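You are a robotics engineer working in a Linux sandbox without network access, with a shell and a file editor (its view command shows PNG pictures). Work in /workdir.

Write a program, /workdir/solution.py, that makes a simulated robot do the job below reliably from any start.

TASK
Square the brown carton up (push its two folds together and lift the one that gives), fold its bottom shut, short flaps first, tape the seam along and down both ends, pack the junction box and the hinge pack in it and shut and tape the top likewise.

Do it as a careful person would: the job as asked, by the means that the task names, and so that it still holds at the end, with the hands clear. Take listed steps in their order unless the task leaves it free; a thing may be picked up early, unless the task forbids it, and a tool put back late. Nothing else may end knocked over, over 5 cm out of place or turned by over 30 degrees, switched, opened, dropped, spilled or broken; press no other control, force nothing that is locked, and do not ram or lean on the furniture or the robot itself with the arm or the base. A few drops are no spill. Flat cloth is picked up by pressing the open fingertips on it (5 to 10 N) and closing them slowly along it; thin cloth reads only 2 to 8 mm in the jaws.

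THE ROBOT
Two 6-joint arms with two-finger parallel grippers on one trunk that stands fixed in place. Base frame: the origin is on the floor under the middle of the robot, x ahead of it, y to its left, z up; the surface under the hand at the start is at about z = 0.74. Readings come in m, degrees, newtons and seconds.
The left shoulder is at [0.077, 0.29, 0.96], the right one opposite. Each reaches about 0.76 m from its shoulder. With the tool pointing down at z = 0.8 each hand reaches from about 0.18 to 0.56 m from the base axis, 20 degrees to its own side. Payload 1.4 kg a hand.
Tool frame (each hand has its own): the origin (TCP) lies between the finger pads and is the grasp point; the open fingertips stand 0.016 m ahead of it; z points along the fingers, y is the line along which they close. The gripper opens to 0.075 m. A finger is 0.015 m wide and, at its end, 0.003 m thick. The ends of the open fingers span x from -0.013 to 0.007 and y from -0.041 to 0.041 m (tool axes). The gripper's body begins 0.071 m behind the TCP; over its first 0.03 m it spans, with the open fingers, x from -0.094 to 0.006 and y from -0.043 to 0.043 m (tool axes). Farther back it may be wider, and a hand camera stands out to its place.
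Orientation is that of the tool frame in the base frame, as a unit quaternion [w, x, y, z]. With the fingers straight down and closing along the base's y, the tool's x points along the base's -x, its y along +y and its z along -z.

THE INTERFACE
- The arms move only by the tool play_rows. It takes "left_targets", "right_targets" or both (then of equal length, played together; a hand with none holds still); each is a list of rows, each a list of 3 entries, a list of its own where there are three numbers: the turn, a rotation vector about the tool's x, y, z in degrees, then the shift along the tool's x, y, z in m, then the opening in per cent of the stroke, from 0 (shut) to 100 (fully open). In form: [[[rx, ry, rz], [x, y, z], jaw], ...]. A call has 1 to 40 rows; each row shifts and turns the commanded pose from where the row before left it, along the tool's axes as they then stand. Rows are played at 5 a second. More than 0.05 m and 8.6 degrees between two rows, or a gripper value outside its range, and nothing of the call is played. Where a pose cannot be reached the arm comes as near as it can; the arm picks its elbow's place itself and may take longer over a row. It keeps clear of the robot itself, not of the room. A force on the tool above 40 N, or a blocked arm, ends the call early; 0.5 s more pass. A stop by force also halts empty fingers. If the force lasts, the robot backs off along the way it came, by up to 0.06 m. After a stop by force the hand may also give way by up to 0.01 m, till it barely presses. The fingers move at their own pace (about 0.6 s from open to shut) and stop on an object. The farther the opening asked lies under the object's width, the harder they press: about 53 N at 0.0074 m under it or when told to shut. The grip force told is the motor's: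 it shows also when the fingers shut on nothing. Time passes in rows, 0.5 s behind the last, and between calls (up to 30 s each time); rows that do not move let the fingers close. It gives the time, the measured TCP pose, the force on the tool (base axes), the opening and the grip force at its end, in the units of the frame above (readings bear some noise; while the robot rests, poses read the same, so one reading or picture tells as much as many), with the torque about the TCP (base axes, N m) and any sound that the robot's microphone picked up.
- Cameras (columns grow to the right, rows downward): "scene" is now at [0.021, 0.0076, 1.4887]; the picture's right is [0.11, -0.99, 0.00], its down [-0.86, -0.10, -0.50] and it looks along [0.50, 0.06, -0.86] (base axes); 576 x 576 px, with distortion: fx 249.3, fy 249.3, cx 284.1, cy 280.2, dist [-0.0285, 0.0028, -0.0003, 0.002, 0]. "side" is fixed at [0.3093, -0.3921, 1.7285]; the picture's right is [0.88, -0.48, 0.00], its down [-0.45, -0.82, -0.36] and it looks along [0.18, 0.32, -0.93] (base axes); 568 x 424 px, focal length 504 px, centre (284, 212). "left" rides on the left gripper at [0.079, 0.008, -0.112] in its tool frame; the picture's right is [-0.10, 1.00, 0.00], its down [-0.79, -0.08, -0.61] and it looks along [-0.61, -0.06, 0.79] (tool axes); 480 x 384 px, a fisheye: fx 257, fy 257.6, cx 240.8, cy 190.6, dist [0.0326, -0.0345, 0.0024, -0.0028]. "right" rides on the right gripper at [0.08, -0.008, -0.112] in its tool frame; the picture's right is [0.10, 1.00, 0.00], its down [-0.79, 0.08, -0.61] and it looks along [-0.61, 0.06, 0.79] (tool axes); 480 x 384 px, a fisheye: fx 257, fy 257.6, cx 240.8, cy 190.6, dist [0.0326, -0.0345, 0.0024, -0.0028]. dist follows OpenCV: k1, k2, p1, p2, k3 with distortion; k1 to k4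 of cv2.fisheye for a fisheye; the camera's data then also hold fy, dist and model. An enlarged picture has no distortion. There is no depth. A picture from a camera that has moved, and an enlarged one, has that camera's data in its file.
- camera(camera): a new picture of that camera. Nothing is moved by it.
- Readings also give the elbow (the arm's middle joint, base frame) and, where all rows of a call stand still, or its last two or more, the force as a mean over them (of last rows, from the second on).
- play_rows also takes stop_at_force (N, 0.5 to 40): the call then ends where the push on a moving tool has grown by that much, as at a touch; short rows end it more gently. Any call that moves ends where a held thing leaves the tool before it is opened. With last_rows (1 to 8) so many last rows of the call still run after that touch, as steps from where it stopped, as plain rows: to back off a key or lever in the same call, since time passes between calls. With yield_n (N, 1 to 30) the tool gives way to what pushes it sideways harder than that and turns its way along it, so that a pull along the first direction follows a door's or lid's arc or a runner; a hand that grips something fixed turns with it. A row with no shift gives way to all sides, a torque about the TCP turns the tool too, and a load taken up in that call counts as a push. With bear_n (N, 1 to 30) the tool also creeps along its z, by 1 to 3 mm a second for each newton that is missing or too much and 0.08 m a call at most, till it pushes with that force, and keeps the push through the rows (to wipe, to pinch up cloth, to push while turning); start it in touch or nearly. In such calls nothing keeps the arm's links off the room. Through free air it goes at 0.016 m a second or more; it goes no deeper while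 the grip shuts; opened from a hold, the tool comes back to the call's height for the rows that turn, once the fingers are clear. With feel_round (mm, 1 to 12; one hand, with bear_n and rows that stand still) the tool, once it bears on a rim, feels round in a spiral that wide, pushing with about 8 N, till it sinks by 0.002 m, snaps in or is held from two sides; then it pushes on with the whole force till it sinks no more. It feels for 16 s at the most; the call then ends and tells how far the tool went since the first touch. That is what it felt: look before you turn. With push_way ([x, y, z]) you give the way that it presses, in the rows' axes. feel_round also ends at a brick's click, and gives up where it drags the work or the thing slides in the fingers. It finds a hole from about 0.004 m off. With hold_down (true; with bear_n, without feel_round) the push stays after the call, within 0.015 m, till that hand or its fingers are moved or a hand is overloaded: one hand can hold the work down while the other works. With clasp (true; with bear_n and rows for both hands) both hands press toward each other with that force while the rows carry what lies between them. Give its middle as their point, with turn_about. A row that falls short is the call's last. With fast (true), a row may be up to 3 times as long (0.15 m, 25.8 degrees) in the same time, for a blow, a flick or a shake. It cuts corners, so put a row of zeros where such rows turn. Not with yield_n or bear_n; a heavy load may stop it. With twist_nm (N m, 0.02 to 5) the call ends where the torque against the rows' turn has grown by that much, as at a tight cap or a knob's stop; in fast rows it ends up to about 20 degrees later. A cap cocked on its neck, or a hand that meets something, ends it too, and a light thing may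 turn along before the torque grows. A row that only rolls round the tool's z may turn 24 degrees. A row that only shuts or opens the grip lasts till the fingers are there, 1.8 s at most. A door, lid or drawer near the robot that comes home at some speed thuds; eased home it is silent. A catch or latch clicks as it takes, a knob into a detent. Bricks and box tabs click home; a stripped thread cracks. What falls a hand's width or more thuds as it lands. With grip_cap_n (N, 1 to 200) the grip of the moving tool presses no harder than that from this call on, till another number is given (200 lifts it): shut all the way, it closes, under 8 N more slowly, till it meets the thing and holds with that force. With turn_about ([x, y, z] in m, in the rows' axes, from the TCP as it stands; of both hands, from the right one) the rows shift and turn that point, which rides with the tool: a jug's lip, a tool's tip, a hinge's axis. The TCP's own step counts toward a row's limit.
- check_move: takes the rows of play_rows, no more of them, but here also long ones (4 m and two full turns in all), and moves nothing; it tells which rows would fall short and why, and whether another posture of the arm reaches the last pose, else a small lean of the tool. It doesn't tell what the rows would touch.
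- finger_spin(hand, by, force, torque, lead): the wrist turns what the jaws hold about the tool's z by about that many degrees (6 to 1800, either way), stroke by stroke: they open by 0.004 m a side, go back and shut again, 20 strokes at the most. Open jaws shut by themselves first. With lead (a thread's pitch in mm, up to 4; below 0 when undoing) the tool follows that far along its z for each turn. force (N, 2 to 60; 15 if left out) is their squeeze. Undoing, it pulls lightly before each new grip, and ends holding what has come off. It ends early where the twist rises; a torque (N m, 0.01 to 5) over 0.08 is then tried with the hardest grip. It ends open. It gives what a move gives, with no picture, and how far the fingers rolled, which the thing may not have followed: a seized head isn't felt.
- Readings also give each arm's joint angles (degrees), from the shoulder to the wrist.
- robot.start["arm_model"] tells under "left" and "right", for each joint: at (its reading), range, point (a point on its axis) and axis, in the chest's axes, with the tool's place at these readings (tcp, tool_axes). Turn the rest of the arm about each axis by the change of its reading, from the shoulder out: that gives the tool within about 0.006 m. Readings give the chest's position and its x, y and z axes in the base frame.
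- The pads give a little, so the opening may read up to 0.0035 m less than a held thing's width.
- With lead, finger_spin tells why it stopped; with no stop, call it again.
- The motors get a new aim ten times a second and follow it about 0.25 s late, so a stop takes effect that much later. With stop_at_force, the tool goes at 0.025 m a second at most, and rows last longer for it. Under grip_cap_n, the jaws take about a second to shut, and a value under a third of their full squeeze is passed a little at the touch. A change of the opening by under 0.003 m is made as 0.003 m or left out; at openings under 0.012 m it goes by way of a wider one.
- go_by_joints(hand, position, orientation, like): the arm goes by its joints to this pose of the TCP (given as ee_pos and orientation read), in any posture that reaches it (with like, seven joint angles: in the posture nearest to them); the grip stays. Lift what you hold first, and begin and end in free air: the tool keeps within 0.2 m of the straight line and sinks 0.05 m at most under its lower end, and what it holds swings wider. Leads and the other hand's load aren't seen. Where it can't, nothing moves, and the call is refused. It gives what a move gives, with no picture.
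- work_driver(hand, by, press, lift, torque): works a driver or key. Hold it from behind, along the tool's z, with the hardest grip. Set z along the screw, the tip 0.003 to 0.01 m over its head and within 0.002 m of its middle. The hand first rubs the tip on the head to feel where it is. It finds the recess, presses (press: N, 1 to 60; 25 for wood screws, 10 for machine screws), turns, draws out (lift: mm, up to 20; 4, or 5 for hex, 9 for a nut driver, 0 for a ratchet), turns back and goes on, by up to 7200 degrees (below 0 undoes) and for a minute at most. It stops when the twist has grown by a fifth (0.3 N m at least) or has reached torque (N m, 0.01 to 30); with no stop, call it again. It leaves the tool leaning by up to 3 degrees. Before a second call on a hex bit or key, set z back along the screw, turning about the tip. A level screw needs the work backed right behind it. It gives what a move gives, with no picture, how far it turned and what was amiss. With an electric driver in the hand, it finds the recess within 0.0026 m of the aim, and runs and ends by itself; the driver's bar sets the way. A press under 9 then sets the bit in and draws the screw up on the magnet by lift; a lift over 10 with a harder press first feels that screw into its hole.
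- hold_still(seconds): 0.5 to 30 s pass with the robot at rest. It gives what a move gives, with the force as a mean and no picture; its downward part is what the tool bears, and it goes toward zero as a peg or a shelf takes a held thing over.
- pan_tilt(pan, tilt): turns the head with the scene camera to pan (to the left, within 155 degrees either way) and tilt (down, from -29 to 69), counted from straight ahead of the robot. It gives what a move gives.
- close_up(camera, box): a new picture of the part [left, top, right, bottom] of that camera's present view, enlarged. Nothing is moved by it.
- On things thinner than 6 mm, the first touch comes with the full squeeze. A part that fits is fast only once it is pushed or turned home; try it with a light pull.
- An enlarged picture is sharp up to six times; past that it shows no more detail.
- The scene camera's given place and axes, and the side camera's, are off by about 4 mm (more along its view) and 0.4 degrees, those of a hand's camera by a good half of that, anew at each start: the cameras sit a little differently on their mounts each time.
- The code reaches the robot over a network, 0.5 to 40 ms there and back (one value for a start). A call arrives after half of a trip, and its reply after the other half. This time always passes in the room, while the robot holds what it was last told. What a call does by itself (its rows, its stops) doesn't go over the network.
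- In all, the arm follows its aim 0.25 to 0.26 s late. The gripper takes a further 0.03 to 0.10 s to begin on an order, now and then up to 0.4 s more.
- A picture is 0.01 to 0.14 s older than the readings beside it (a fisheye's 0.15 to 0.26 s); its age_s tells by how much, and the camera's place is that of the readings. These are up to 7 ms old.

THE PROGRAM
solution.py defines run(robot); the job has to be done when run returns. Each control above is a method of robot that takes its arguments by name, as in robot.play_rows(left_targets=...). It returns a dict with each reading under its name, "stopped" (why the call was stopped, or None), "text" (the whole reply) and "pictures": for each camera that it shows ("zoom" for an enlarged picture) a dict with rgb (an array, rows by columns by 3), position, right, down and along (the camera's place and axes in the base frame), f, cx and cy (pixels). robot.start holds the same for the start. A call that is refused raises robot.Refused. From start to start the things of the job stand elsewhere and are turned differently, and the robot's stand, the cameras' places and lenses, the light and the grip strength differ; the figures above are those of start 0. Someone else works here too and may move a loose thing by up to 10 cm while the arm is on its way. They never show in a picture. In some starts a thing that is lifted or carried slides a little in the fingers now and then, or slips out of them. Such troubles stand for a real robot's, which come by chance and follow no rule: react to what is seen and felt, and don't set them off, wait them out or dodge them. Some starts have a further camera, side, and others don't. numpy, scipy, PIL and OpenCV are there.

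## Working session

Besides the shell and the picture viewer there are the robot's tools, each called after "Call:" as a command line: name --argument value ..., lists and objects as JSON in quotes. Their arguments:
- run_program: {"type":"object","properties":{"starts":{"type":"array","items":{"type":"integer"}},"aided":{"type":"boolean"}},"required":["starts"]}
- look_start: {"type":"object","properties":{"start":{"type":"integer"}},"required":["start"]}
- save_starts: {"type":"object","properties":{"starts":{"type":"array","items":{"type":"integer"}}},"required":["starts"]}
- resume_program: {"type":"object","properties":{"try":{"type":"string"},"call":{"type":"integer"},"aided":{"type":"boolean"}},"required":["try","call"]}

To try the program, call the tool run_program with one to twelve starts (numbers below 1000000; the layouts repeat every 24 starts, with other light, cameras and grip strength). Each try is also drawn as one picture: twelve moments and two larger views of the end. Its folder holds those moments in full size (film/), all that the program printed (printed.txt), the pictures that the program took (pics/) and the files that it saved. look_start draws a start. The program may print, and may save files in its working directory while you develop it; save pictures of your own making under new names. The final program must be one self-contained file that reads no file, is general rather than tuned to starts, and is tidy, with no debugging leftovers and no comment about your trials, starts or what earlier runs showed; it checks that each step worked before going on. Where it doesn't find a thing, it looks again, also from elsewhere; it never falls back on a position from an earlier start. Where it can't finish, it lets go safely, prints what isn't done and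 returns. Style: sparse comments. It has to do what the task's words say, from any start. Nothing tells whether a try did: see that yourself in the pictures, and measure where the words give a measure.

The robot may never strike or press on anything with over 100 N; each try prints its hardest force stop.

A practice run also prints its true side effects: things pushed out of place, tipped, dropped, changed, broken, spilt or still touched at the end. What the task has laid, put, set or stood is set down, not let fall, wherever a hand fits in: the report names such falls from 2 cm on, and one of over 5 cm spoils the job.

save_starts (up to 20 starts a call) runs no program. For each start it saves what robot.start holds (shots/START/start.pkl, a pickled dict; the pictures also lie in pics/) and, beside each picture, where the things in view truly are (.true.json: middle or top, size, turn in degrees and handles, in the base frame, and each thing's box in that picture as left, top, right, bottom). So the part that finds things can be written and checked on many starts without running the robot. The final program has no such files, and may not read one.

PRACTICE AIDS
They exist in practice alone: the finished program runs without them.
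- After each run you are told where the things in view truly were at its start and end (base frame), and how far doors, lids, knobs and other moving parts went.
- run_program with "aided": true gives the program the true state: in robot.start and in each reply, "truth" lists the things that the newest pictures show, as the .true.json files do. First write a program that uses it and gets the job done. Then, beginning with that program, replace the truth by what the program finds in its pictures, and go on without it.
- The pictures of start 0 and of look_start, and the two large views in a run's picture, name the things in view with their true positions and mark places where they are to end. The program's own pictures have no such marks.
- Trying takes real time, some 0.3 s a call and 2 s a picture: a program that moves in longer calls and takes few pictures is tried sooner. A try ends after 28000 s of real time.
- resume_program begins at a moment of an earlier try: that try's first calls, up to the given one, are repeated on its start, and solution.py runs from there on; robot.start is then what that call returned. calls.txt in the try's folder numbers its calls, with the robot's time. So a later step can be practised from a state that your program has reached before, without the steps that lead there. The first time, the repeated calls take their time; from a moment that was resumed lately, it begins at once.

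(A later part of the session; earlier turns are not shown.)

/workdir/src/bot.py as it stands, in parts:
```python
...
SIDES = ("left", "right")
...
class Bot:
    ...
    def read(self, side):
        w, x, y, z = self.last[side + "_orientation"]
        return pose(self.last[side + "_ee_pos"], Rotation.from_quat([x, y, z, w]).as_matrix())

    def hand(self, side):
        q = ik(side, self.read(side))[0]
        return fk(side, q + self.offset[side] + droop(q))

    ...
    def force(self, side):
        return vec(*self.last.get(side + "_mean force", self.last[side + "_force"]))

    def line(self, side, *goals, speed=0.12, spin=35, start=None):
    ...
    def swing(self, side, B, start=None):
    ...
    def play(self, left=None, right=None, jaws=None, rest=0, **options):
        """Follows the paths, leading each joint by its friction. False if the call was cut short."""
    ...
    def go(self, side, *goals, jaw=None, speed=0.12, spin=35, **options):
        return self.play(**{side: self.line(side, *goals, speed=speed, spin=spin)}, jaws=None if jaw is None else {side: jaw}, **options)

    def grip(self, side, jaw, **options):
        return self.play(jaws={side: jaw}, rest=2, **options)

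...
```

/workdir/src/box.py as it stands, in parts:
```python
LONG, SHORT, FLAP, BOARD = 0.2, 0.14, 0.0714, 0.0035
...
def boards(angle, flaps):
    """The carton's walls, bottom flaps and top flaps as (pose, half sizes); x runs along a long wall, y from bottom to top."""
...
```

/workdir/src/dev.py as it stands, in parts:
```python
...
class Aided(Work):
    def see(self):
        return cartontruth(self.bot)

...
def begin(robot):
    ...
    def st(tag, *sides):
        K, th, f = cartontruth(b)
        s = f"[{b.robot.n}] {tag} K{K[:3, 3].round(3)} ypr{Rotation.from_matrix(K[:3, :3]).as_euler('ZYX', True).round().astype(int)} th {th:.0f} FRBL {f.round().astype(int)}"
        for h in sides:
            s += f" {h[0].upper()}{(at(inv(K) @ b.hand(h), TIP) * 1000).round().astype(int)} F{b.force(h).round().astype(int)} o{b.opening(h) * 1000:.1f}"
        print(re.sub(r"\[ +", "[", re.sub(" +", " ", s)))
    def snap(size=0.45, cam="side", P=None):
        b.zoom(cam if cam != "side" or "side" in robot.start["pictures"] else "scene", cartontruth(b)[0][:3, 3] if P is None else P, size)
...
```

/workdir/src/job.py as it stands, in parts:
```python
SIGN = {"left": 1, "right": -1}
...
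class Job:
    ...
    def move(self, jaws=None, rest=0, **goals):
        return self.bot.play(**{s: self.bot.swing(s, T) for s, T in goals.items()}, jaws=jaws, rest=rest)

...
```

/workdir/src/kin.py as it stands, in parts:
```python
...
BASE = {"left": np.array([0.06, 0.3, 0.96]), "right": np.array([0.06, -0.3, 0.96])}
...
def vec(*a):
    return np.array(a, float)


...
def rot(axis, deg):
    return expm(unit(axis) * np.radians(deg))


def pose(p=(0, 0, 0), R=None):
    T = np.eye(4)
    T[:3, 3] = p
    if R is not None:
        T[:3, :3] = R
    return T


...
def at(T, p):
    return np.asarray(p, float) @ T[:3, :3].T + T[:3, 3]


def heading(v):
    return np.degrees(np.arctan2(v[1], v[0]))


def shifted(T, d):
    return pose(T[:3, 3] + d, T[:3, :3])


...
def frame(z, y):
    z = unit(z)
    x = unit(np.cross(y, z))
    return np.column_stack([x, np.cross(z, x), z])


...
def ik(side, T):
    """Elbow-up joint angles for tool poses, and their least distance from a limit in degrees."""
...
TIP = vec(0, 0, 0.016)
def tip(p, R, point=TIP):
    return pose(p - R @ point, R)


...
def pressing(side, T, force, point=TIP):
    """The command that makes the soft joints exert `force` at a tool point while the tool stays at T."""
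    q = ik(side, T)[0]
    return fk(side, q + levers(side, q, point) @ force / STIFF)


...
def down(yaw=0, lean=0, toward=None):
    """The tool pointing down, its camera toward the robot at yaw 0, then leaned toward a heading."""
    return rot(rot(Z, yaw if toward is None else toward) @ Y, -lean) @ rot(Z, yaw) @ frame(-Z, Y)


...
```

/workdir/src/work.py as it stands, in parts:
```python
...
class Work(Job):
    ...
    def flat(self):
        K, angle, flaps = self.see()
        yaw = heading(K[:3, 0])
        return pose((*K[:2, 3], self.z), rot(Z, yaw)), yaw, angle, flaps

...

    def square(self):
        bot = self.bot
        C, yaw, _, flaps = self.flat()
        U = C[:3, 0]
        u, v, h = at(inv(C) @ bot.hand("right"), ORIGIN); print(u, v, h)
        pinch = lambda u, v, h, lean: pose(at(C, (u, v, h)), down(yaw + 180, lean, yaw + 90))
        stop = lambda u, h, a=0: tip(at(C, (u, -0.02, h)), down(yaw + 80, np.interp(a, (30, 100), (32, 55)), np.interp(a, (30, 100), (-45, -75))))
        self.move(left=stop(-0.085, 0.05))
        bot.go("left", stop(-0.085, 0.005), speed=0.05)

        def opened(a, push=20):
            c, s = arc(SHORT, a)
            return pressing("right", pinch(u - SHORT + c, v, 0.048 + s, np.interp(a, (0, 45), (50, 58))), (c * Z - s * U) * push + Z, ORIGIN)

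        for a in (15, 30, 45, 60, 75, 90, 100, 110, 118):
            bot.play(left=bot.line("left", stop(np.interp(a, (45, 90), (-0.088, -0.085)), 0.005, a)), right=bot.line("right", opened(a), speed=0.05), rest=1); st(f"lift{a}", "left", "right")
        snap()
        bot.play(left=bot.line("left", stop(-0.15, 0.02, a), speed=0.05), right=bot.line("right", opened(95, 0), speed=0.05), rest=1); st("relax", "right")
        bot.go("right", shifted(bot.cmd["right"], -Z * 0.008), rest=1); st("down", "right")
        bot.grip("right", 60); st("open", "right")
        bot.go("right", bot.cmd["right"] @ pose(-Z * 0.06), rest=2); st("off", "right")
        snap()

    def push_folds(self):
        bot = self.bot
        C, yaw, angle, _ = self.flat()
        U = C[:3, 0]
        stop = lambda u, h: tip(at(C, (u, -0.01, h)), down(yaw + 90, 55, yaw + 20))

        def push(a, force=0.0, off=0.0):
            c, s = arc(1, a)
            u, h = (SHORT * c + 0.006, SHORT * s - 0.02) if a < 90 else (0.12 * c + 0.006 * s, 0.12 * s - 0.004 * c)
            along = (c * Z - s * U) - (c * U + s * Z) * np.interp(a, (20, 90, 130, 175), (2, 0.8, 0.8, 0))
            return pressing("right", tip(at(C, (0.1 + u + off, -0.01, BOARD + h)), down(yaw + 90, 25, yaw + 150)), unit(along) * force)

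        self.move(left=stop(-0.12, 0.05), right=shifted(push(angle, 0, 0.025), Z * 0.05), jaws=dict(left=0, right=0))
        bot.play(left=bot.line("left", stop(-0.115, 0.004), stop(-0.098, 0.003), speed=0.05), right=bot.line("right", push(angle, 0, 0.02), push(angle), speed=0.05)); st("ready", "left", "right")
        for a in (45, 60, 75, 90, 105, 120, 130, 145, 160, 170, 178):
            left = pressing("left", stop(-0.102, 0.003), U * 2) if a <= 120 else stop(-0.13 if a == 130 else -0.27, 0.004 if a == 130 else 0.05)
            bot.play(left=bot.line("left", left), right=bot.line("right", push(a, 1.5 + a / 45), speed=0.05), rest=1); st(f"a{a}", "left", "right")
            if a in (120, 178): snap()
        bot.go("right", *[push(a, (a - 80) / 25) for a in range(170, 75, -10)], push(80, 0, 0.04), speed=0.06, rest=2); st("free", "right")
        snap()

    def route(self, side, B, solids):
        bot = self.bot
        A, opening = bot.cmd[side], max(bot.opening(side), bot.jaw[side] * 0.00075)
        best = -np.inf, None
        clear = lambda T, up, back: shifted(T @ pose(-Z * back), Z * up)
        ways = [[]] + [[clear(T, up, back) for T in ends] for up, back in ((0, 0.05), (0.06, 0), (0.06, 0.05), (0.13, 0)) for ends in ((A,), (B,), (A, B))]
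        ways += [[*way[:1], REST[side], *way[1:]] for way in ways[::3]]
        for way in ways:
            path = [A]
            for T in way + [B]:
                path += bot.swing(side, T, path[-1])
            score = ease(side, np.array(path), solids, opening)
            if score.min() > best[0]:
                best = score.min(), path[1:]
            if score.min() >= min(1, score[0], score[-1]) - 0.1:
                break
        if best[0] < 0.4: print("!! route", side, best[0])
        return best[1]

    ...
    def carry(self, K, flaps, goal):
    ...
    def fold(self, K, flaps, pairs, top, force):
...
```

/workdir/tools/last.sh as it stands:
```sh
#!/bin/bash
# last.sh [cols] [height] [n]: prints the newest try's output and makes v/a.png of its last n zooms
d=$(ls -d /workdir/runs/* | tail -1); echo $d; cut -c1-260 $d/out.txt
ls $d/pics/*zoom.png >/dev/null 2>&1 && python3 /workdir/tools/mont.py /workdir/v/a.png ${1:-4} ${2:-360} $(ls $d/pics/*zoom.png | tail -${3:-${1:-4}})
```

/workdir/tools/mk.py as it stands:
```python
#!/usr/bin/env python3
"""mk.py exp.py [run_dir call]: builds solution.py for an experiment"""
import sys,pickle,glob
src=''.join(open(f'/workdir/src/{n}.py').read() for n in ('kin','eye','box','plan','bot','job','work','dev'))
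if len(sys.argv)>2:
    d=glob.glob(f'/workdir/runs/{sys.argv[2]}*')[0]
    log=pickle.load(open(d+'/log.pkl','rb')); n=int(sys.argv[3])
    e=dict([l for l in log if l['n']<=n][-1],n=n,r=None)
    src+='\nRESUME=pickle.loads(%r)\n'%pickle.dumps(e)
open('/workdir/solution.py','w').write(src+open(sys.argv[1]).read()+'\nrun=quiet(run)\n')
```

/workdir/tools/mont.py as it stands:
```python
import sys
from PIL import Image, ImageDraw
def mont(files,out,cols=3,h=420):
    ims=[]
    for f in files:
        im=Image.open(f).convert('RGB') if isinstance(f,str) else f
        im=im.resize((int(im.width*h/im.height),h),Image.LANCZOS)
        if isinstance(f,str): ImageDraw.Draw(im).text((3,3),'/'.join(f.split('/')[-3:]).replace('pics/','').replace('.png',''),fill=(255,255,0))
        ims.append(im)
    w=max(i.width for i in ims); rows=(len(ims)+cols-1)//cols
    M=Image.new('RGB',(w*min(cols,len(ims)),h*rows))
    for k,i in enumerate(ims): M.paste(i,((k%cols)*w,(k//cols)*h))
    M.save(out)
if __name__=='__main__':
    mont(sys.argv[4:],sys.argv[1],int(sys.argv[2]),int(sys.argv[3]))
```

```bash
cd /workdir; tools/last.sh 4 360
```

```text
/workdir/runs/041_start10
[90] free K[0.51 -0.019 0.822] ypr[-113 0 0] th 90 FRBL [1 0 -5 1 1 1 -1 -1]
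grip left 0.9211970354388296 (np.int64(0), np.int64(35), np.int64(1))
grip right 0.2576036310076038 (np.int64(0), np.int64(33), np.int64(0))
!! route right 0.12594591301740476
[91] beside K[0.51 -0.019 0.822] ypr[-113 0 0] th 90 FRBL [1 0 -5 1 1 1 -1 -1] L[-126 -3 -8] F[-1 0 2] o49.9 R[129 -3 -4] F[1 0 2] o49.3
[92] touch K[0.511 -0.02 0.822] ypr[-113 0 0] th 89 FRBL [1 0 -5 1 1 1 -1 -1] L[-105 -3 -7] F[3 0 -4] o49.9 R[104 3 -1] F[0 -1 1] o49.3
[93] clasp K[0.509 -0.02 0.822] ypr[-113 0 0] th 90 FRBL [1 0 -5 1 1 1 -1 -1] L[-102 -4 -8] F[6 7 -1] o49.9 R[101 3 0] F[-4 -8 -1] o49.3
[95] way K[0.497 -0.037 0.841] ypr[-115 12 0] th 103 FRBL [1 0 -5 1 1 1 -1 -1] L[-118 -5 -11] F[6 6 -3] o49.9 R[76 1 36] F[-4 -5 -2] o49.3
[96] way K[0.483 -0.059 0.852] ypr[-118 20 0] th 117 FRBL [1 0 -5 1 1 1 -1 -1] L[-130 -16 -27] F[4 4 -2] o49.9 R[37 9 53] F[-2 -1 -2] o49.3
Traceback (most recent call last):
  File "solution.py", line 759, in run
    fn(robot)
    ~~^^^^^^^
  File "solution.py", line 845, in run
    j.carry(K,f,pose((0.47,-0.06,0),rot(Z,-100)@rot(X,-90)))
    ~~~~~~~^^^^^^^^^^^^^^^^^^^^^^^^^^^^^^^^^^^^^^^^^^^^^^^^^
  File "solution.py", line 631, in carry
    if np.linalg.norm((self.see()[0] - way[:-1][k:k + 3][-1])[:3, 3]) > 0.04: snap(); raise Halt("lost")
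                                                                                      ^^^^^^^^^^^^^^^^^^
<run_path>.Halt: lost
```

```bash
cd /workdir; cat > exp/e24.py <<'E'

def run(robot):
    b,j=begin(robot)
    A=dict(b.cmd)
    snap(0.2,"right",at(b.read("right"),TIP)); snap(0.35,"scene",at(b.read("right"),TIP))
    for jaw in (66,0):
        b.play(jaws=dict(left=jaw,right=jaw),rest=2); st("jaw",*SIDES)
        for h in (0.005,0.01,0.02,0.03,0.04,0.04,0.02,0):
            b.play(**{s:b.line(s,shifted(A[s],Z*h),speed=0.02) for s in SIDES},rest=1); st(f"h{h}",*SIDES)
E
python3 tools/mk.py exp/e24.py 041 93
```

```text
(no output)
```

Call:
resume_program --try "041_start10" --call 93 --aided true

```text
start 10: the program ran to its end; ended at 221 s after 22 calls; force stops 0; side effects: carton right is still touched; carton left is still touched; picture: runs/042_start10/film.png
truly, at the start (base frame, m): brown carton middle [0.485, -0.015, 0.75], turned -84.0 degrees; junction box middle [0.399, 0.188, 0.769], turned -84.0 degrees; brown carton inside top [0.446, -0.019, 0.822], turned -84.0 degrees; hinge pack middle [0.544, 0.283, 0.765], turned 23.0 degrees; brown carton right bottom flap middle [0.425, -0.192, 0.753], turned to -0.0 degrees (shut 90.0, open 0.0); red tape gun middle [0.555, -0.399, 0.777], turned 6.0 degrees; brown carton back bottom flap middle [0.418, -0.162, 0.759], turned to 0.0 degrees (shut 90.0, open 0.0); brown carton back wall middle [0.499, -0.154, 0.759], turned to 178.0 degrees (shut 90.0, open 0.0)
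truly, at the end (base frame, m): brown carton middle [0.489, -0.045, 0.78], turned -115.0 degrees; junction box middle [0.392, 0.347, 0.769], turned -85.0 degrees; brown carton inside top [0.444, -0.048, 0.849], turned -115.0 degrees; hinge pack middle [0.545, 0.281, 0.765], turned 24.0 degrees; brown carton right wall middle [0.46, -0.106, 0.816], turned to 132.9 degrees (shut 90.0, open 0.0); brown carton left wall middle [0.543, 0.069, 0.874], turned to 132.9 degrees (shut 90.0, open 0.0); brown carton right bottom flap middle [0.39, -0.073, 0.816], turned to 0.4 degrees (shut 90.0, open 0.0); brown carton left bottom flap middle [0.473, 0.102, 0.875], turned to 1.1 degrees (shut 90.0, open 0.0); brown carton right top flap middle [0.53, -0.139, 0.815], turned to 1.2 degrees (shut 90.0, open 0.0); brown carton back wall middle [0.514, 0.008, 0.91], turned to 47.1 degrees (shut 90.0, open 0.0); brown carton left top flap middle [0.613, 0.037, 0.874], turned to -1.2 degrees (shut 90.0, open 0.0); brown carton front bottom flap middle [0.415, -0.011, 0.781], turned to 1.3 degrees (shut 90.0, open 0.0); brown carton back bottom flap middle [0.44, 0.042, 0.913], turned to -5.0 degrees (shut 90.0, open 0.0); brown carton back top flap middle [0.588, -0.027, 0.911], turned to -0.9 degrees (shut 90.0, open 0.0); leaflet middle [0.829, -0.04, 0.881], turned -84.0 degrees; red tape gun middle [0.555, -0.399, 0.777], turned 6.0 degrees
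truly, parts that move: brown carton right bottom flap turns from 90 (shut) to 0 (open) degrees: -0 at the start, -0 to 0.4 on the way, 0.4 at the end; brown carton back bottom flap turns from 90 (shut) to 0 (open) degrees: 0 at the start, -5 to 0 on the way, -5 at the end; brown carton back wall turns from 90 (shut) to 0 (open) degrees: 178 at the start, 47.1 to 178 on the way, 47.1 at the end; brown carton left wall turns from 90 (shut) to 0 (open) degrees: 126.1 at the start, 88 to 132.9 on the way, 132.9 at the end; brown carton left bottom flap turns from 90 (shut) to 0 (open) degrees: 1.1 at the start, 1.1 to 1.1 on the way, 1.1 at the end; brown carton right wall turns from 90 (shut) to 0 (open) degrees: 126.1 at the start, 88 to 132.9 on the way, 132.9 at the end; brown carton right top flap turns from 90 (shut) to 0 (open) degrees: 1.2 at the start, 1.2 to 1.2 on the way, 1.2 at the end; brown carton left top flap turns from 90 (shut) to 0 (open) degrees: -1.2 at the start, -1.2 to -1.2 on the way, -1.2 at the end
```

```bash
cd /workdir; tools/last.sh 2 400 | sed 's/FRBL \[[^]]*\]//'
```

```text
/workdir/runs/042_start10
[98] jaw K[0.509 -0.02 0.822] ypr[-113 0 0] th 90  L[-103 -4 -8] F[6 7 -1] o49.9 R[101 3 0] F[-4 -8 -1] o49.3
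[99] h0.005 K[0.506 -0.021 0.822] ypr[-114 0 0] th 90  L[-103 -4 -7] F[6 6 -4] o49.9 R[100 0 0] F[-2 -6 -4] o49.3
[100] h0.01 K[0.505 -0.023 0.825] ypr[-114 2 0] th 93  L[-106 -4 -8] F[5 6 -3] o49.9 R[97 0 7] F[-1 -6 -3] o49.3
[101] h0.02 K[0.503 -0.027 0.831] ypr[-115 5 0] th 96  L[-110 -4 -8] F[6 5 -3] o49.9 R[91 0 16] F[-2 -6 -3] o49.3
[102] h0.03 K[0.501 -0.031 0.836] ypr[-115 9 0] th 100  L[-114 -4 -9] F[6 6 -3] o49.9 R[84 0 27] F[-2 -6 -3] o49.3
[103] h0.04 K[0.499 -0.035 0.841] ypr[-115 12 0] th 103  L[-118 -3 -10] F[6 6 -2] o49.9 R[76 1 35] F[-1 -6 -3] o49.3
[104] h0.04 K[0.499 -0.035 0.841] ypr[-115 12 0] th 103  L[-118 -3 -10] F[6 5 -2] o49.9 R[76 0 35] F[-1 -6 -3] o49.3
[105] h0.02 K[0.501 -0.034 0.84 ] ypr[-116 11 0] th 103  L[-118 -3 -12] F[0 8 4] o49.9 R[79 2 19] F[-4 -7 2] o49.3
[106] h0 K[0.505 -0.025 0.83 ] ypr[-116 5 0] th 96  L[-110 -3 -9] F[0 8 2] o49.9 R[92 1 0] F[-5 -8 3] o49.3
[107] jaw K[0.51 -0.019 0.824] ypr[-116 1 0] th 91  L[-104 -3 2] F[0 8 2] o0.0 R[99 2 3] F[-4 -7 2] o0.0
[108] h0.005 K[0.509 -0.018 0.822] ypr[-114 0 0] th 88  L[-101 -3 2] F[6 5 -3] o0.0 R[103 -3 0] F[-2 -7 -3] o0.0
[109] h0.01 K[0.507 -0.017 0.822] ypr[-114 0 0] th 88  L[-101 -3 2] F[7 6 -3] o0.0 R[103 -3 2] F[-2 -7 -4] o0.0
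[110] h0.02 K[0.506 -0.017 0.829] ypr[-115 0 -1] th 88  L[-100 -3 2] F[6 6 -4] o0.0 R[103 -2 5] F[-4 -7 -4] o0.0
[111] h0.03 K[0.507 -0.017 0.839] ypr[-114 0 -1] th 88  L[-101 -3 2] F[6 7 -3] o0.0 R[104 -2 4] F[-2 -7 -4] o0.0
[112] h0.04 K[0.507 -0.017 0.849] ypr[-114 0 -1] th 88  L[-100 -3 2] F[8 8 -4] o0.0 R[104 -2 4] F[-2 -7 -4] o0.0
[113] h0.04 K[0.507 -0.017 0.849] ypr[-114 0 -1] th 88  L[-100 -3 2] F[7 7 -3] o0.0 R[104 -2 4] F[-2 -7 -4] o0.0
[114] h0.02 K[0.479 -0.067 0.855] ypr[-116 19 -4] th 131  L[-124 -2 -53] F[-2 2 2] o0.0 R[33 1 7] F[-2 -2 3] o0.0
[115] h0 K[0.48 -0.065 0.849] ypr[-115 17 0] th 133  L[-117 -6 -63] F[-2 3 2] o0.0 R[30 2 5] F[-2 -1 4] o0.0
```

View /workdir/v/a.png

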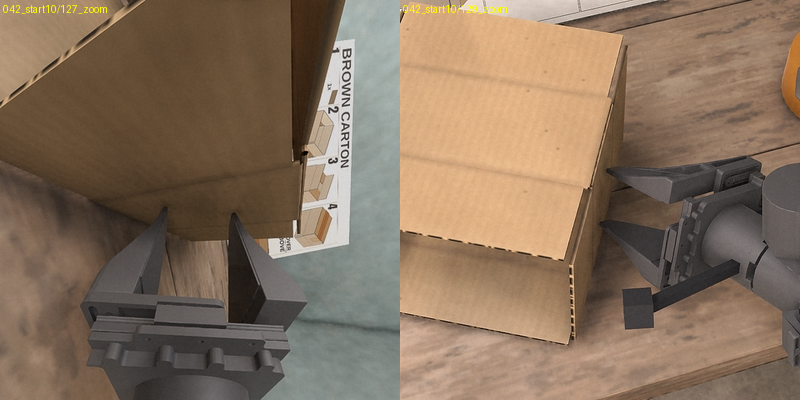

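```bash
cd /workdir; cat > exp/e25.py <<'E'

def run(robot):
    b,j=begin(robot)
    for name,a,slant,k in (("flat cam-in",-30,50,1),("above cam-in",-60,40,1),("above bulge-in",-60,65,-1)):
      for jaw in (66,0):
        for F in (4,10):
            K,th,f=j.see()
            G={s:tip(vec(e*(LONG/2+BOARD),0,0.01),rot(X,a)@frame(rot(Z,e*(slant if e>0 else 50))@Y,(k if e>0 else -1)*Z)) for s,e in (("left",-1),("right",1))}
            U=K[:3,0]
            b.play(**{s:b.swing(s,shifted(K@G[s],-U*SIGN[s]*0.02)) for s in SIDES},jaws=dict(left=jaw,right=jaw),rest=2)
            b.play(**{s:[shifted(K@G[s],-U*SIGN[s]*g) for g in (0.012,0.005)]+[pressing(s,K@G[s],U*SIGN[s]*F*t) for t in (0,.25,.5,.75,1)] for s in SIDES})
            out=f"{name} jaw {jaw} F {F} m {[round(float(ik(s,K@G[s])[1])) for s in SIDES]}"
            for hs in ((0.005,0.01,0.015,0.02,0.025),(0.02,0.01,0)):
                z0={s:b.hand(s)[2,3] for s in SIDES}
                b.play(**{s:[pressing(s,shifted(K@G[s],Z*h),U*SIGN[s]*F+Z*0.5) for h in hs] for s in SIDES},rest=2)
                K1,th,f=j.see(); W=boards(th,f)
                if hs[-1]: out+=" hands %s walls %s th %d F %s %s"%([round((b.hand(s)[2,3]-z0[s])*1000) for s in SIDES],[round(((K1@W[i][0])[2,3]-j.z-0.0735)*1000) for i in (3,1)],th,b.force("left").round(),b.force("right").round())
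            print(out)
            b.play(**{s:[pressing(s,K@G[s],U*SIGN[s]*F*t) for t in (.6,.3,0)]+[shifted(K@G[s],-U*SIGN[s]*g) for g in (0.01,0.03)] for s in SIDES},rest=1)
    st("end")
E
python3 tools/mk.py exp/e25.py 041 91
```

```text
(no output)
```

Call:
resume_program --try "041_start10" --call 91 --aided true

```text
start 10: the program ran to its end; ended at 298 s after 60 calls; force stops 0; side effects: none; picture: runs/043_start10/film.png
truly, at the start (base frame, m): brown carton middle [0.485, -0.015, 0.75], turned -84.0 degrees; junction box middle [0.399, 0.188, 0.769], turned -84.0 degrees; brown carton inside top [0.446, -0.019, 0.822], turned -84.0 degrees; hinge pack middle [0.544, 0.283, 0.765], turned 23.0 degrees; brown carton right bottom flap middle [0.425, -0.192, 0.753], turned to -0.0 degrees (shut 90.0, open 0.0); red tape gun middle [0.555, -0.399, 0.777], turned 6.0 degrees; brown carton back bottom flap middle [0.418, -0.162, 0.759], turned to 0.0 degrees (shut 90.0, open 0.0); brown carton back wall middle [0.499, -0.154, 0.759], turned to 178.0 degrees (shut 90.0, open 0.0)
truly, at the end (base frame, m): brown carton middle [0.595, 0.206, 0.75], turned -86.0 degrees; junction box middle [0.392, 0.347, 0.769], turned -85.0 degrees; brown carton inside top [0.555, 0.204, 0.822], turned -86.0 degrees; hinge pack middle [0.539, 0.331, 0.765], turned 4.0 degrees; brown carton right wall middle [0.603, 0.079, 0.817], turned to 68.7 degrees (shut 90.0, open 0.0); brown carton left wall middle [0.59, 0.282, 0.818], turned to 68.7 degrees (shut 90.0, open 0.0); brown carton left bottom flap middle [0.512, 0.277, 0.818], turned to 1.0 degrees (shut 90.0, open 0.0); brown carton right bottom flap middle [0.526, 0.075, 0.817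], turned to 1.4 degrees (shut 90.0, open 0.0); brown carton right top flap middle [0.68, 0.085, 0.817], turned to 1.0 degrees (shut 90.0, open 0.0); brown carton left top flap middle [0.667, 0.288, 0.818], turned to -1.1 degrees (shut 90.0, open 0.0); brown carton back wall middle [0.598, 0.156, 0.884], turned to 111.3 degrees (shut 90.0, open 0.0); brown carton front bottom flap middle [0.514, 0.201, 0.751], turned to 0.7 degrees (shut 90.0, open 0.0); brown carton back bottom flap middle [0.517, 0.15, 0.887], turned to -4.5 degrees (shut 90.0, open 0.0); brown carton back top flap middle [0.679, 0.161, 0.885], turned to -0.7 degrees (shut 90.0, open 0.0); brown carton front top flap middle [0.676, 0.212, 0.75], turned to 0.1 degrees (shut 90.0, open 0.0); leaflet middle [0.831, -0.039, 0.881], turned -85.0 degrees
truly, parts that move: brown carton right bottom flap turns from 90 (shut) to 0 (open) degrees: -0 at the start, -0 to 2.3 on the way, 1.4 at the end; brown carton back bottom flap turns from 90 (shut) to 0 (open) degrees: 0 at the start, -5 to 0 on the way, -4.5 at the end; brown carton back wall turns from 90 (shut) to 0 (open) degrees: 178 at the start, 53.9 to 178 on the way, 111.3 at the end; brown carton left wall turns from 90 (shut) to 0 (open) degrees: 126.1 at the start, 27.3 to 126.1 on the way, 68.7 at the end; brown carton left bottom flap turns from 90 (shut) to 0 (open) degrees: 1.1 at the start, 0.9 to 1.2 on the way, 1 at the end; brown carton right wall turns from 90 (shut) to 0 (open) degrees: 126.1 at the start, 27.3 to 126.1 on the way, 68.7 at the end; brown carton right top flap turns from 90 (shut) to 0 (open) degrees: 1.2 at the start, 1 to 1.2 on the way, 1 at the end; brown carton left top flap turns from 90 (shut) to 0 (open) degrees: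 -1.2 at the start, -1.2 to -1.1 on the way, -1.1 at the end
```

```bash
cd /workdir; tools/last.sh 2 400 | sed 's/FRBL \[[^]]*\]//'
```

```text
/workdir/runs/043_start10
flat cam-in jaw 66 F 4 m [24, 7] hands [29, 19] walls [0, 0] th 89 F [ 6.  4. -2.] [-0. -4. -3.]
flat cam-in jaw 66 F 10 m [24, 7] hands [29, 19] walls [0, 0] th 90 F [ 8. 10. -2.] [ -3. -10.  -3.]
flat cam-in jaw 0 F 4 m [23, 6] hands [26, 23] walls [0, 0] th 90 F [ 5.  4. -2.] [-0. -4. -3.]
flat cam-in jaw 0 F 10 m [23, 7] hands [23, 27] walls [0, 127] th 38 F [ 3.  0. -2.] [ 1. -1. -3.]
!! limit left -15.8 [ -1.  79. -59.  72.  56. -49.]
!! limit right -8.7 [ 16.  25.  50. -32. -13. 127.]
!! limit right -10.6 [ 20.  26.  46. -34. -13. 129.]
!! limit right -10.6 [ 20.  21.  45. -28. -13. 129.]
!! limit right -10.6 [ 20.  26.  46. -34. -13. 129.]
above cam-in jaw 66 F 4 m [-10, -11] hands [18, 29] walls [-4, 74] th 47 F [ 4.  1. -2.] [-1. -1. -2.]
!! limit left -18.8 [ -0.  80. -59.  74.  56. -48.]
!! limit right -7.7 [ 15.  24.  52. -33. -14. 126.]
!! limit right -1.8 [ 19.  34.  30. -26. -26. 120.]
!! limit right -1.9 [ 19.  29.  29. -21. -26. 120.]
!! limit right -1.9 [ 19.  33.  30. -26. -26. 120.]
above cam-in jaw 66 F 10 m [6, -2] hands [30, 26] walls [-4, 127] th 30 F [ 2.  1. -1.] [-0. -1. -3.]
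!! limit left -2.0 [  3.  79. -59.  65.  56. -58.]
above cam-in jaw 0 F 4 m [17, 4] hands [31, 19] walls [-6, 44] th 51 F [ 2.  1. -2.] [-0. -1. -3.]
!! limit left -1.4 [ 12.  79. -59.  67.  56. -56.]
!! limit right -0.7 [ 26.  46.   6. -13. -27. 119.]
!! limit right -0.8 [ 26.  42.   5. -10. -27. 119.]
!! limit right -0.8 [ 26.  46.   6. -14. -27. 119.]
above cam-in jaw 0 F 10 m [4, -1] hands [31, 20] walls [-6, 103] th 28 F [ 3.  2. -2.] [-0. -1. -3.]
!! limit left -4.2 [ 13.  79. -59.  68.  56. -54.]
above bulge-in jaw 66 F 4 m [23, 37] hands [29, 6] walls [0, 3] th 83 F [-0.  4. -2.] [-0. -5. -3.]
above bulge-in jaw 66 F 10 m [32, 26] hands [50, 33] walls [-4, 76] th 43 F [-1.  7. -1.] [ 2. -8. -2.]
above bulge-in jaw 0 F 4 m [34, 17] hands [30, 10] walls [0, 0] th 86 F [-1.  3. -2.] [ 0. -5. -2.]
above bulge-in jaw 0 F 10 m [35, 12] hands [47, 40] walls [-6, 93] th 35 F [ 0.  3. -1.] [ 0. -4.  0.]
[151] end K[0.595 0.206 0.822] ypr[-86 0 0] th 69 
```

```bash
cd /workdir; cat > exp/e26.py <<'E'

def run(robot):
    b,j=begin(robot)
    C,yaw,*_=j.flat(); p0=at(C,(0.08,-0.01,0.012)); h=heading(p0-BASE["right"]); side=rot(Z,h)@Y
    cases=[("vertical shut",down(h,3),0,TIP),("vertical open",down(h,3),40,TIP),("straight corner",down(h,35),0,vec(.006,0,.016)),("straight corner open",down(h,35),40,vec(.006,0,.016)),
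           ("outer edge",down(h+90,30,h),0,vec(0,.003,.016)),("outer edge open",down(h+90,30,h),40,vec(0,.018,.016)),("skew",down(h+40,30,h),0,vec(.006,.003,.016))]
    for name,R,jaw,pt in cases:
        out=name+" m%d"%ik("right",tip(p0,R,pt))[1]
        for where,N in (("c",4),("c",12),("t",12)):
            p=p0 if where=="c" else vec(0.36,-0.1,j.z)
            j.move(right=tip(p+Z*0.025,R,pt),jaws=dict(right=jaw)); K0=j.see()[0]
            b.play(right=[tip(p+Z*g,R,pt) for g in (.015,.007,0)]+[pressing("right",tip(p,R,pt),-Z*N*t,pt) for t in (.3,.6,1)]+[pressing("right",tip(p+side*d,R,pt),-Z*N,pt) for d in np.arange(0,0.031,0.005)])
            F1=b.force("right"); d1=(at(b.hand("right"),pt)-p)@side; c1=(at(j.see()[0],(0.08,0,-0.07))-at(K0,(0.08,0,-0.07)))@side
            b.play(right=[pressing("right",tip(p+side*d,R,pt),-Z*N,pt) for d in np.arange(0.03,-0.001,-0.005)]+[pressing("right",tip(p,R,pt),-Z*N*t,pt) for t in (.6,.3,0)]+[tip(p+Z*0.025,R,pt)])
            out+=f" | {where}{N}: tip {d1*1000:.0f} carton {c1*1000:.0f} Ft {F1@side:.1f} N {F1[2]:.0f}"
        print(out)
E
python3 tools/mk.py exp/e26.py 034 28
```

```text
(no output)
```

Call:
resume_program --try "034_start10" --call 28 --aided true

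```text
start 10: the program ran to its end; ended at 191 s after 63 calls; force stops 0; side effects: none; picture: runs/044_start10/film.png
truly, at the start (base frame, m): brown carton middle [0.485, -0.015, 0.75], turned -84.0 degrees; junction box middle [0.399, 0.188, 0.769], turned -84.0 degrees; brown carton inside top [0.446, -0.019, 0.822], turned -84.0 degrees; hinge pack middle [0.544, 0.283, 0.765], turned 23.0 degrees; brown carton right bottom flap middle [0.425, -0.192, 0.753], turned to -0.0 degrees (shut 90.0, open 0.0); red tape gun middle [0.555, -0.399, 0.777], turned 6.0 degrees; brown carton back bottom flap middle [0.418, -0.162, 0.759], turned to 0.0 degrees (shut 90.0, open 0.0); brown carton back wall middle [0.499, -0.154, 0.759], turned to 178.0 degrees (shut 90.0, open 0.0)
truly, at the end (base frame, m): junction box middle [0.392, 0.347, 0.769], turned -85.0 degrees; brown carton inside top [0.449, 0.039, 0.822], turned -84.0 degrees; hinge pack middle [0.544, 0.283, 0.765], turned 23.0 degrees; brown carton back bottom flap middle [0.422, -0.104, 0.759], turned to 0.4 degrees (shut 90.0, open 0.0); brown carton right bottom flap middle [0.429, -0.134, 0.753], turned to 0.0 degrees (shut 90.0, open 0.0); brown carton front bottom flap middle [0.407, 0.035, 0.75], turned to 0.0 degrees (shut 90.0, open 0.0); brown carton back wall middle [0.503, -0.096, 0.759], turned to 178.0 degrees (shut 90.0, open 0.0); brown carton left bottom flap middle [0.408, 0.065, 0.756], turned to 0.0 degrees (shut 90.0, open 0.0); brown carton left wall middle [0.485, 0.074, 0.756], turned to 2.0 degrees (shut 90.0, open 0.0); brown carton back top flap middle [0.584, -0.087, 0.759], turned to 0.0 degrees (shut 90.0, open 0.0); brown carton front top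 flap middle [0.569, 0.052, 0.75], turned to 0.0 degrees (shut 90.0, open 0.0); brown carton left top flap middle [0.562, 0.082, 0.756], turned to 0.0 degrees (shut 90.0, open 0.0); red tape gun middle [0.555, -0.399, 0.777], turned 6.0 degrees
truly, parts that move: brown carton right bottom flap turns from 90 (shut) to 0 (open) degrees: -0 at the start, -0 to -0 on the way, 0 at the end; brown carton back bottom flap turns from 90 (shut) to 0 (open) degrees: 0 at the start, 0 to 0.6 on the way, 0.4 at the end; brown carton back wall turns from 90 (shut) to 0 (open) degrees: 178 at the start, 178 to 178 on the way, 178 at the end; brown carton front bottom flap turns from 90 (shut) to 0 (open) degrees: 0 at the start, 0 to 0 on the way, 0 at the end; brown carton back top flap turns from 90 (shut) to 0 (open) degrees: 0 at the start, 0 to 0 on the way, 0 at the end; brown carton left bottom flap turns from 90 (shut) to 0 (open) degrees: 0 at the start, 0 to 0 on the way, 0 at the end; brown carton left wall turns from 90 (shut) to 0 (open) degrees: 2 at the start, 2 to 2 on the way, 2 at the end; brown carton front top flap turns from 90 (shut) to 0 (open) degrees: 0 at the start, 0 to 0 on the way, 0 at the end
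```

```bash
cd /workdir; tools/last.sh 2 400
```

```text
/workdir/runs/044_start10
vertical shut m12 | c4: tip 15 carton 7 Ft -2.6 N 4 | c12: tip 6 carton 0 Ft -3.9 N 13 | t12: tip 5 carton 0 Ft -4.1 N 15
vertical open m12 | c4: tip 16 carton 10 Ft -4.2 N 6 | c12: tip 8 carton 0 Ft -4.8 N 14 | t12: tip 3 carton 0 Ft -6.3 N 16
straight corner m65 | c4: tip 19 carton 13 Ft -3.2 N 6 | c12: tip 6 carton -0 Ft -4.0 N 15 | t12: tip 2 carton -0 Ft -4.9 N 21
straight corner open m65 | c4: tip 20 carton 15 Ft -2.8 N 6 | c12: tip 9 carton 0 Ft -3.8 N 17 | t12: tip 1 carton -0 Ft -5.5 N 23
outer edge m33 | c4: tip 19 carton 8 Ft -3.6 N 5 | c12: tip 3 carton -0 Ft -5.0 N 12 | t12: tip 1 carton -0 Ft -6.5 N 12
outer edge open m33 | c4: tip 19 carton 8 Ft -3.6 N 6 | c12: tip 3 carton 0 Ft -5.1 N 12 | t12: tip 1 carton -0 Ft -6.0 N 14
skew m69 | c4: tip 17 carton 9 Ft -2.3 N 5 | c12: tip 4 carton -0 Ft -5.5 N 13 | t12: tip 3 carton -0 Ft -5.8 N 14
```

```bash
cd /workdir; python3 - <<'E'
s=open('/workdir/src/work.py').read()
a=s.index("    def square(self):"); b=s.index("    def push_folds")
s=s[:a]+s[b:]
a=s.index("        for a in (45, 60, 75, 90, 105, 120, 130"); b=s.index("    def route(")
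s=s[:a]+'''        left = [pressing("left", stop(-0.102, 0.003), U * 2)]
        for top in (90, 110, 132):
            bot.play(left=left, right=[push(a, 1.5 + a / 45) for a in np.arange(angle, top, 4)], rest=2); st(f"a{top}", "left", "right")
            bot.play(right=[push(a) for a in np.arange(top, 40, -6)], rest=2); st("back", "right")
            angle = 40
            if self.see()[1] > 88: break
        bot.play(left=bot.line("left", stop(-0.13, 0.02), stop(-0.14, 0.08)), right=bot.line("right", shifted(bot.cmd["right"], Z * 0.05))); st("free")

'''+s[b:]
open('/workdir/src/work.py','w').write(s)
E
cat > exp/e23.py <<'E'

def run(robot):
    b,j=begin(robot)
    K,th,f=j.see(); U=K[:3,0]
    b.play(left=b.line("left",shifted(b.cmd["left"],Z*0.05-U*0.03)),right=b.line("right",shifted(b.hand("right"),U*0.02-Z*0.06-X*0.04-Y*0.04),speed=0.05)); st("lowered")
    b.grip("right",60); b.go("right",b.cmd["right"]@pose(-Z*0.06),shifted(b.cmd["right"]@pose(-Z*0.06),Z*0.05-Y*0.05)); st("free")
    j.push_folds()
    K,th,f=j.see()
    if abs(th-90)>3: return
    j.carry(K,f,pose((0.47,-0.06,0),rot(Z,-100)@rot(X,-90)))
    K,th,f=j.see()
    j.fold(K,f,dict(left=(3,0),right=(1,0)),125,4)
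    K,th,f=j.see()
    j.fold(K,f,dict(left=(0,-0.02),right=(2,-0.02)),92,6)
    snap()
E
python3 tools/mk.py exp/e23.py 035 43
```

```text
(no output)
```

Call:
resume_program --try "035_start10" --call 43 --aided true

```text
start 10: the program ran to its end; ended at 107 s after 12 calls; force stops 0; side effects: none; picture: runs/045_start10/film.png
truly, at the start (base frame, m): brown carton middle [0.485, -0.015, 0.75], turned -84.0 degrees; junction box middle [0.399, 0.188, 0.769], turned -84.0 degrees; brown carton inside top [0.446, -0.019, 0.822], turned -84.0 degrees; hinge pack middle [0.544, 0.283, 0.765], turned 23.0 degrees; brown carton right bottom flap middle [0.425, -0.192, 0.753], turned to -0.0 degrees (shut 90.0, open 0.0); red tape gun middle [0.555, -0.399, 0.777], turned 6.0 degrees; brown carton back bottom flap middle [0.418, -0.162, 0.759], turned to 0.0 degrees (shut 90.0, open 0.0); brown carton back wall middle [0.499, -0.154, 0.759], turned to 178.0 degrees (shut 90.0, open 0.0)
truly, at the end (base frame, m): brown carton middle [0.476, -0.028, 0.75], turned -79.0 degrees; junction box middle [0.392, 0.347, 0.769], turned -85.0 degrees; brown carton inside top [0.437, -0.036, 0.822], turned -79.0 degrees; hinge pack middle [0.544, 0.283, 0.765], turned 23.0 degrees; brown carton left wall middle [0.462, 0.046, 0.818], turned to 67.9 degrees (shut 90.0, open 0.0); brown carton left bottom flap middle [0.386, 0.031, 0.818], turned to 0.0 degrees (shut 90.0, open 0.0); brown carton right wall middle [0.501, -0.154, 0.816], turned to 67.9 degrees (shut 90.0, open 0.0); brown carton right bottom flap middle [0.425, -0.168, 0.816], turned to -0.0 degrees (shut 90.0, open 0.0); brown carton left top flap middle [0.538, 0.061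, 0.818], turned to -1.2 degrees (shut 90.0, open 0.0); brown carton right top flap middle [0.577, -0.138, 0.816], turned to 1.1 degrees (shut 90.0, open 0.0); brown carton back wall middle [0.486, -0.08, 0.884], turned to 112.1 degrees (shut 90.0, open 0.0); brown carton back bottom flap middle [0.407, -0.095, 0.888], turned to -7.0 degrees (shut 90.0, open 0.0); brown carton front bottom flap middle [0.396, -0.044, 0.751], turned to 1.3 degrees (shut 90.0, open 0.0); brown carton back top flap middle [0.566, -0.064, 0.884], turned to -1.1 degrees (shut 90.0, open 0.0); red tape gun middle [0.555, -0.399, 0.777], turned 6.0 degrees; brown carton front top flap middle [0.556, -0.013, 0.751], turned to 1.2 degrees (shut 90.0, open 0.0)
truly, parts that move: brown carton right bottom flap turns from 90 (shut) to 0 (open) degrees: -0 at the start, -0 to -0 on the way, -0 at the end; brown carton back bottom flap turns from 90 (shut) to 0 (open) degrees: 0 at the start, -19.3 to 0 on the way, -7 at the end; brown carton back wall turns from 90 (shut) to 0 (open) degrees: 178 at the start, 54.7 to 178 on the way, 112.1 at the end; brown carton left wall turns from 90 (shut) to 0 (open) degrees: 45.9 at the start, 9.6 to 125.3 on the way, 67.9 at the end; brown carton left bottom flap turns from 90 (shut) to 0 (open) degrees: 0 at the start, 0 to 0 on the way, 0 at the end; brown carton left top flap turns from 90 (shut) to 0 (open) degrees: -1.4 at the start, -1.6 to -1.2 on the way, -1.2 at the end; brown carton front bottom flap turns from 90 (shut) to 0 (open) degrees: 0 at the start, 0 to 2.1 on the way, 1.3 at the end; brown carton front top flap turns from 90 (shut) to 0 (open) degrees: 2.6 at the start, 1.2 to 2.6 on the way, 1.2 at the end
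```

```bash
cd /workdir; tools/last.sh 4 360
```

```text
/workdir/runs/045_start10
!! limit right -5.1 [ 42.  17.  70. -53.  28. -73.]
[44] lowered K[0.482 -0.017 0.844] ypr[-82 0 -13] th 10 FRBL [0 0 -11 0 2 0 -1 -2]
!! limit right -5.1 [ 42.  17.  70. -53.  28. -73.]
[46] free K[0.463 -0.026 0.822] ypr[-79 0 0] th 14 FRBL [0 0 -7 0 1 0 -1 -1]
[48] ready K[0.463 -0.026 0.822] ypr[-79 0 0] th 14 FRBL [0 0 -7 0 1 0 -1 -1] L[-97 -10 -68] F[-2 1 3] o0.0 R[241 -14 -62] F[4 0 -1] o0.0
[49] a90 K[0.468 -0.028 0.822] ypr[-78 0 0] th 93 FRBL [0 0 -7 0 1 0 -1 -1] L[-101 -10 -65] F[0 2 -1] o0.0 R[98 -19 43] F[5 -2 1] o0.0
[50] back K[0.467 -0.025 0.822] ypr[-79 0 0] th 39 FRBL [0 0 -7 0 1 0 -1 -1] R[212 -15 5] F[0 0 1] o0.0
[51] a110 K[0.467 -0.032 0.823] ypr[-80 0 0] th 112 FRBL [0 0 -7 0 1 0 -1 -1] L[-104 -14 -65] F[0 2 -2] o0.0 R[63 -21 34] F[0 -2 1] o0.0
[52] back K[0.469 -0.028 0.822] ypr[-80 0 0] th 53 FRBL [0 0 -7 0 1 0 -1 -1] R[204 -16 5] F[-1 0 1] o0.0
[53] a132 K[0.472 -0.036 0.826] ypr[-83 1 2] th 125 FRBL [2 0 -7 0 1 0 -1 -1] L[-113 -19 -71] F[1 6 -2] o0.0 R[39 -26 22] F[-1 -6 8] o0.0
[54] back K[0.476 -0.028 0.822] ypr[-79 0 0] th 68 FRBL [1 0 -7 0 1 0 -1 -1] R[206 -24 1] F[0 0 1] o0.0
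[55] free K[0.476 -0.028 0.822] ypr[-79 0 0] th 68 FRBL [1 0 -7 0 1 0 -1 -1]
```

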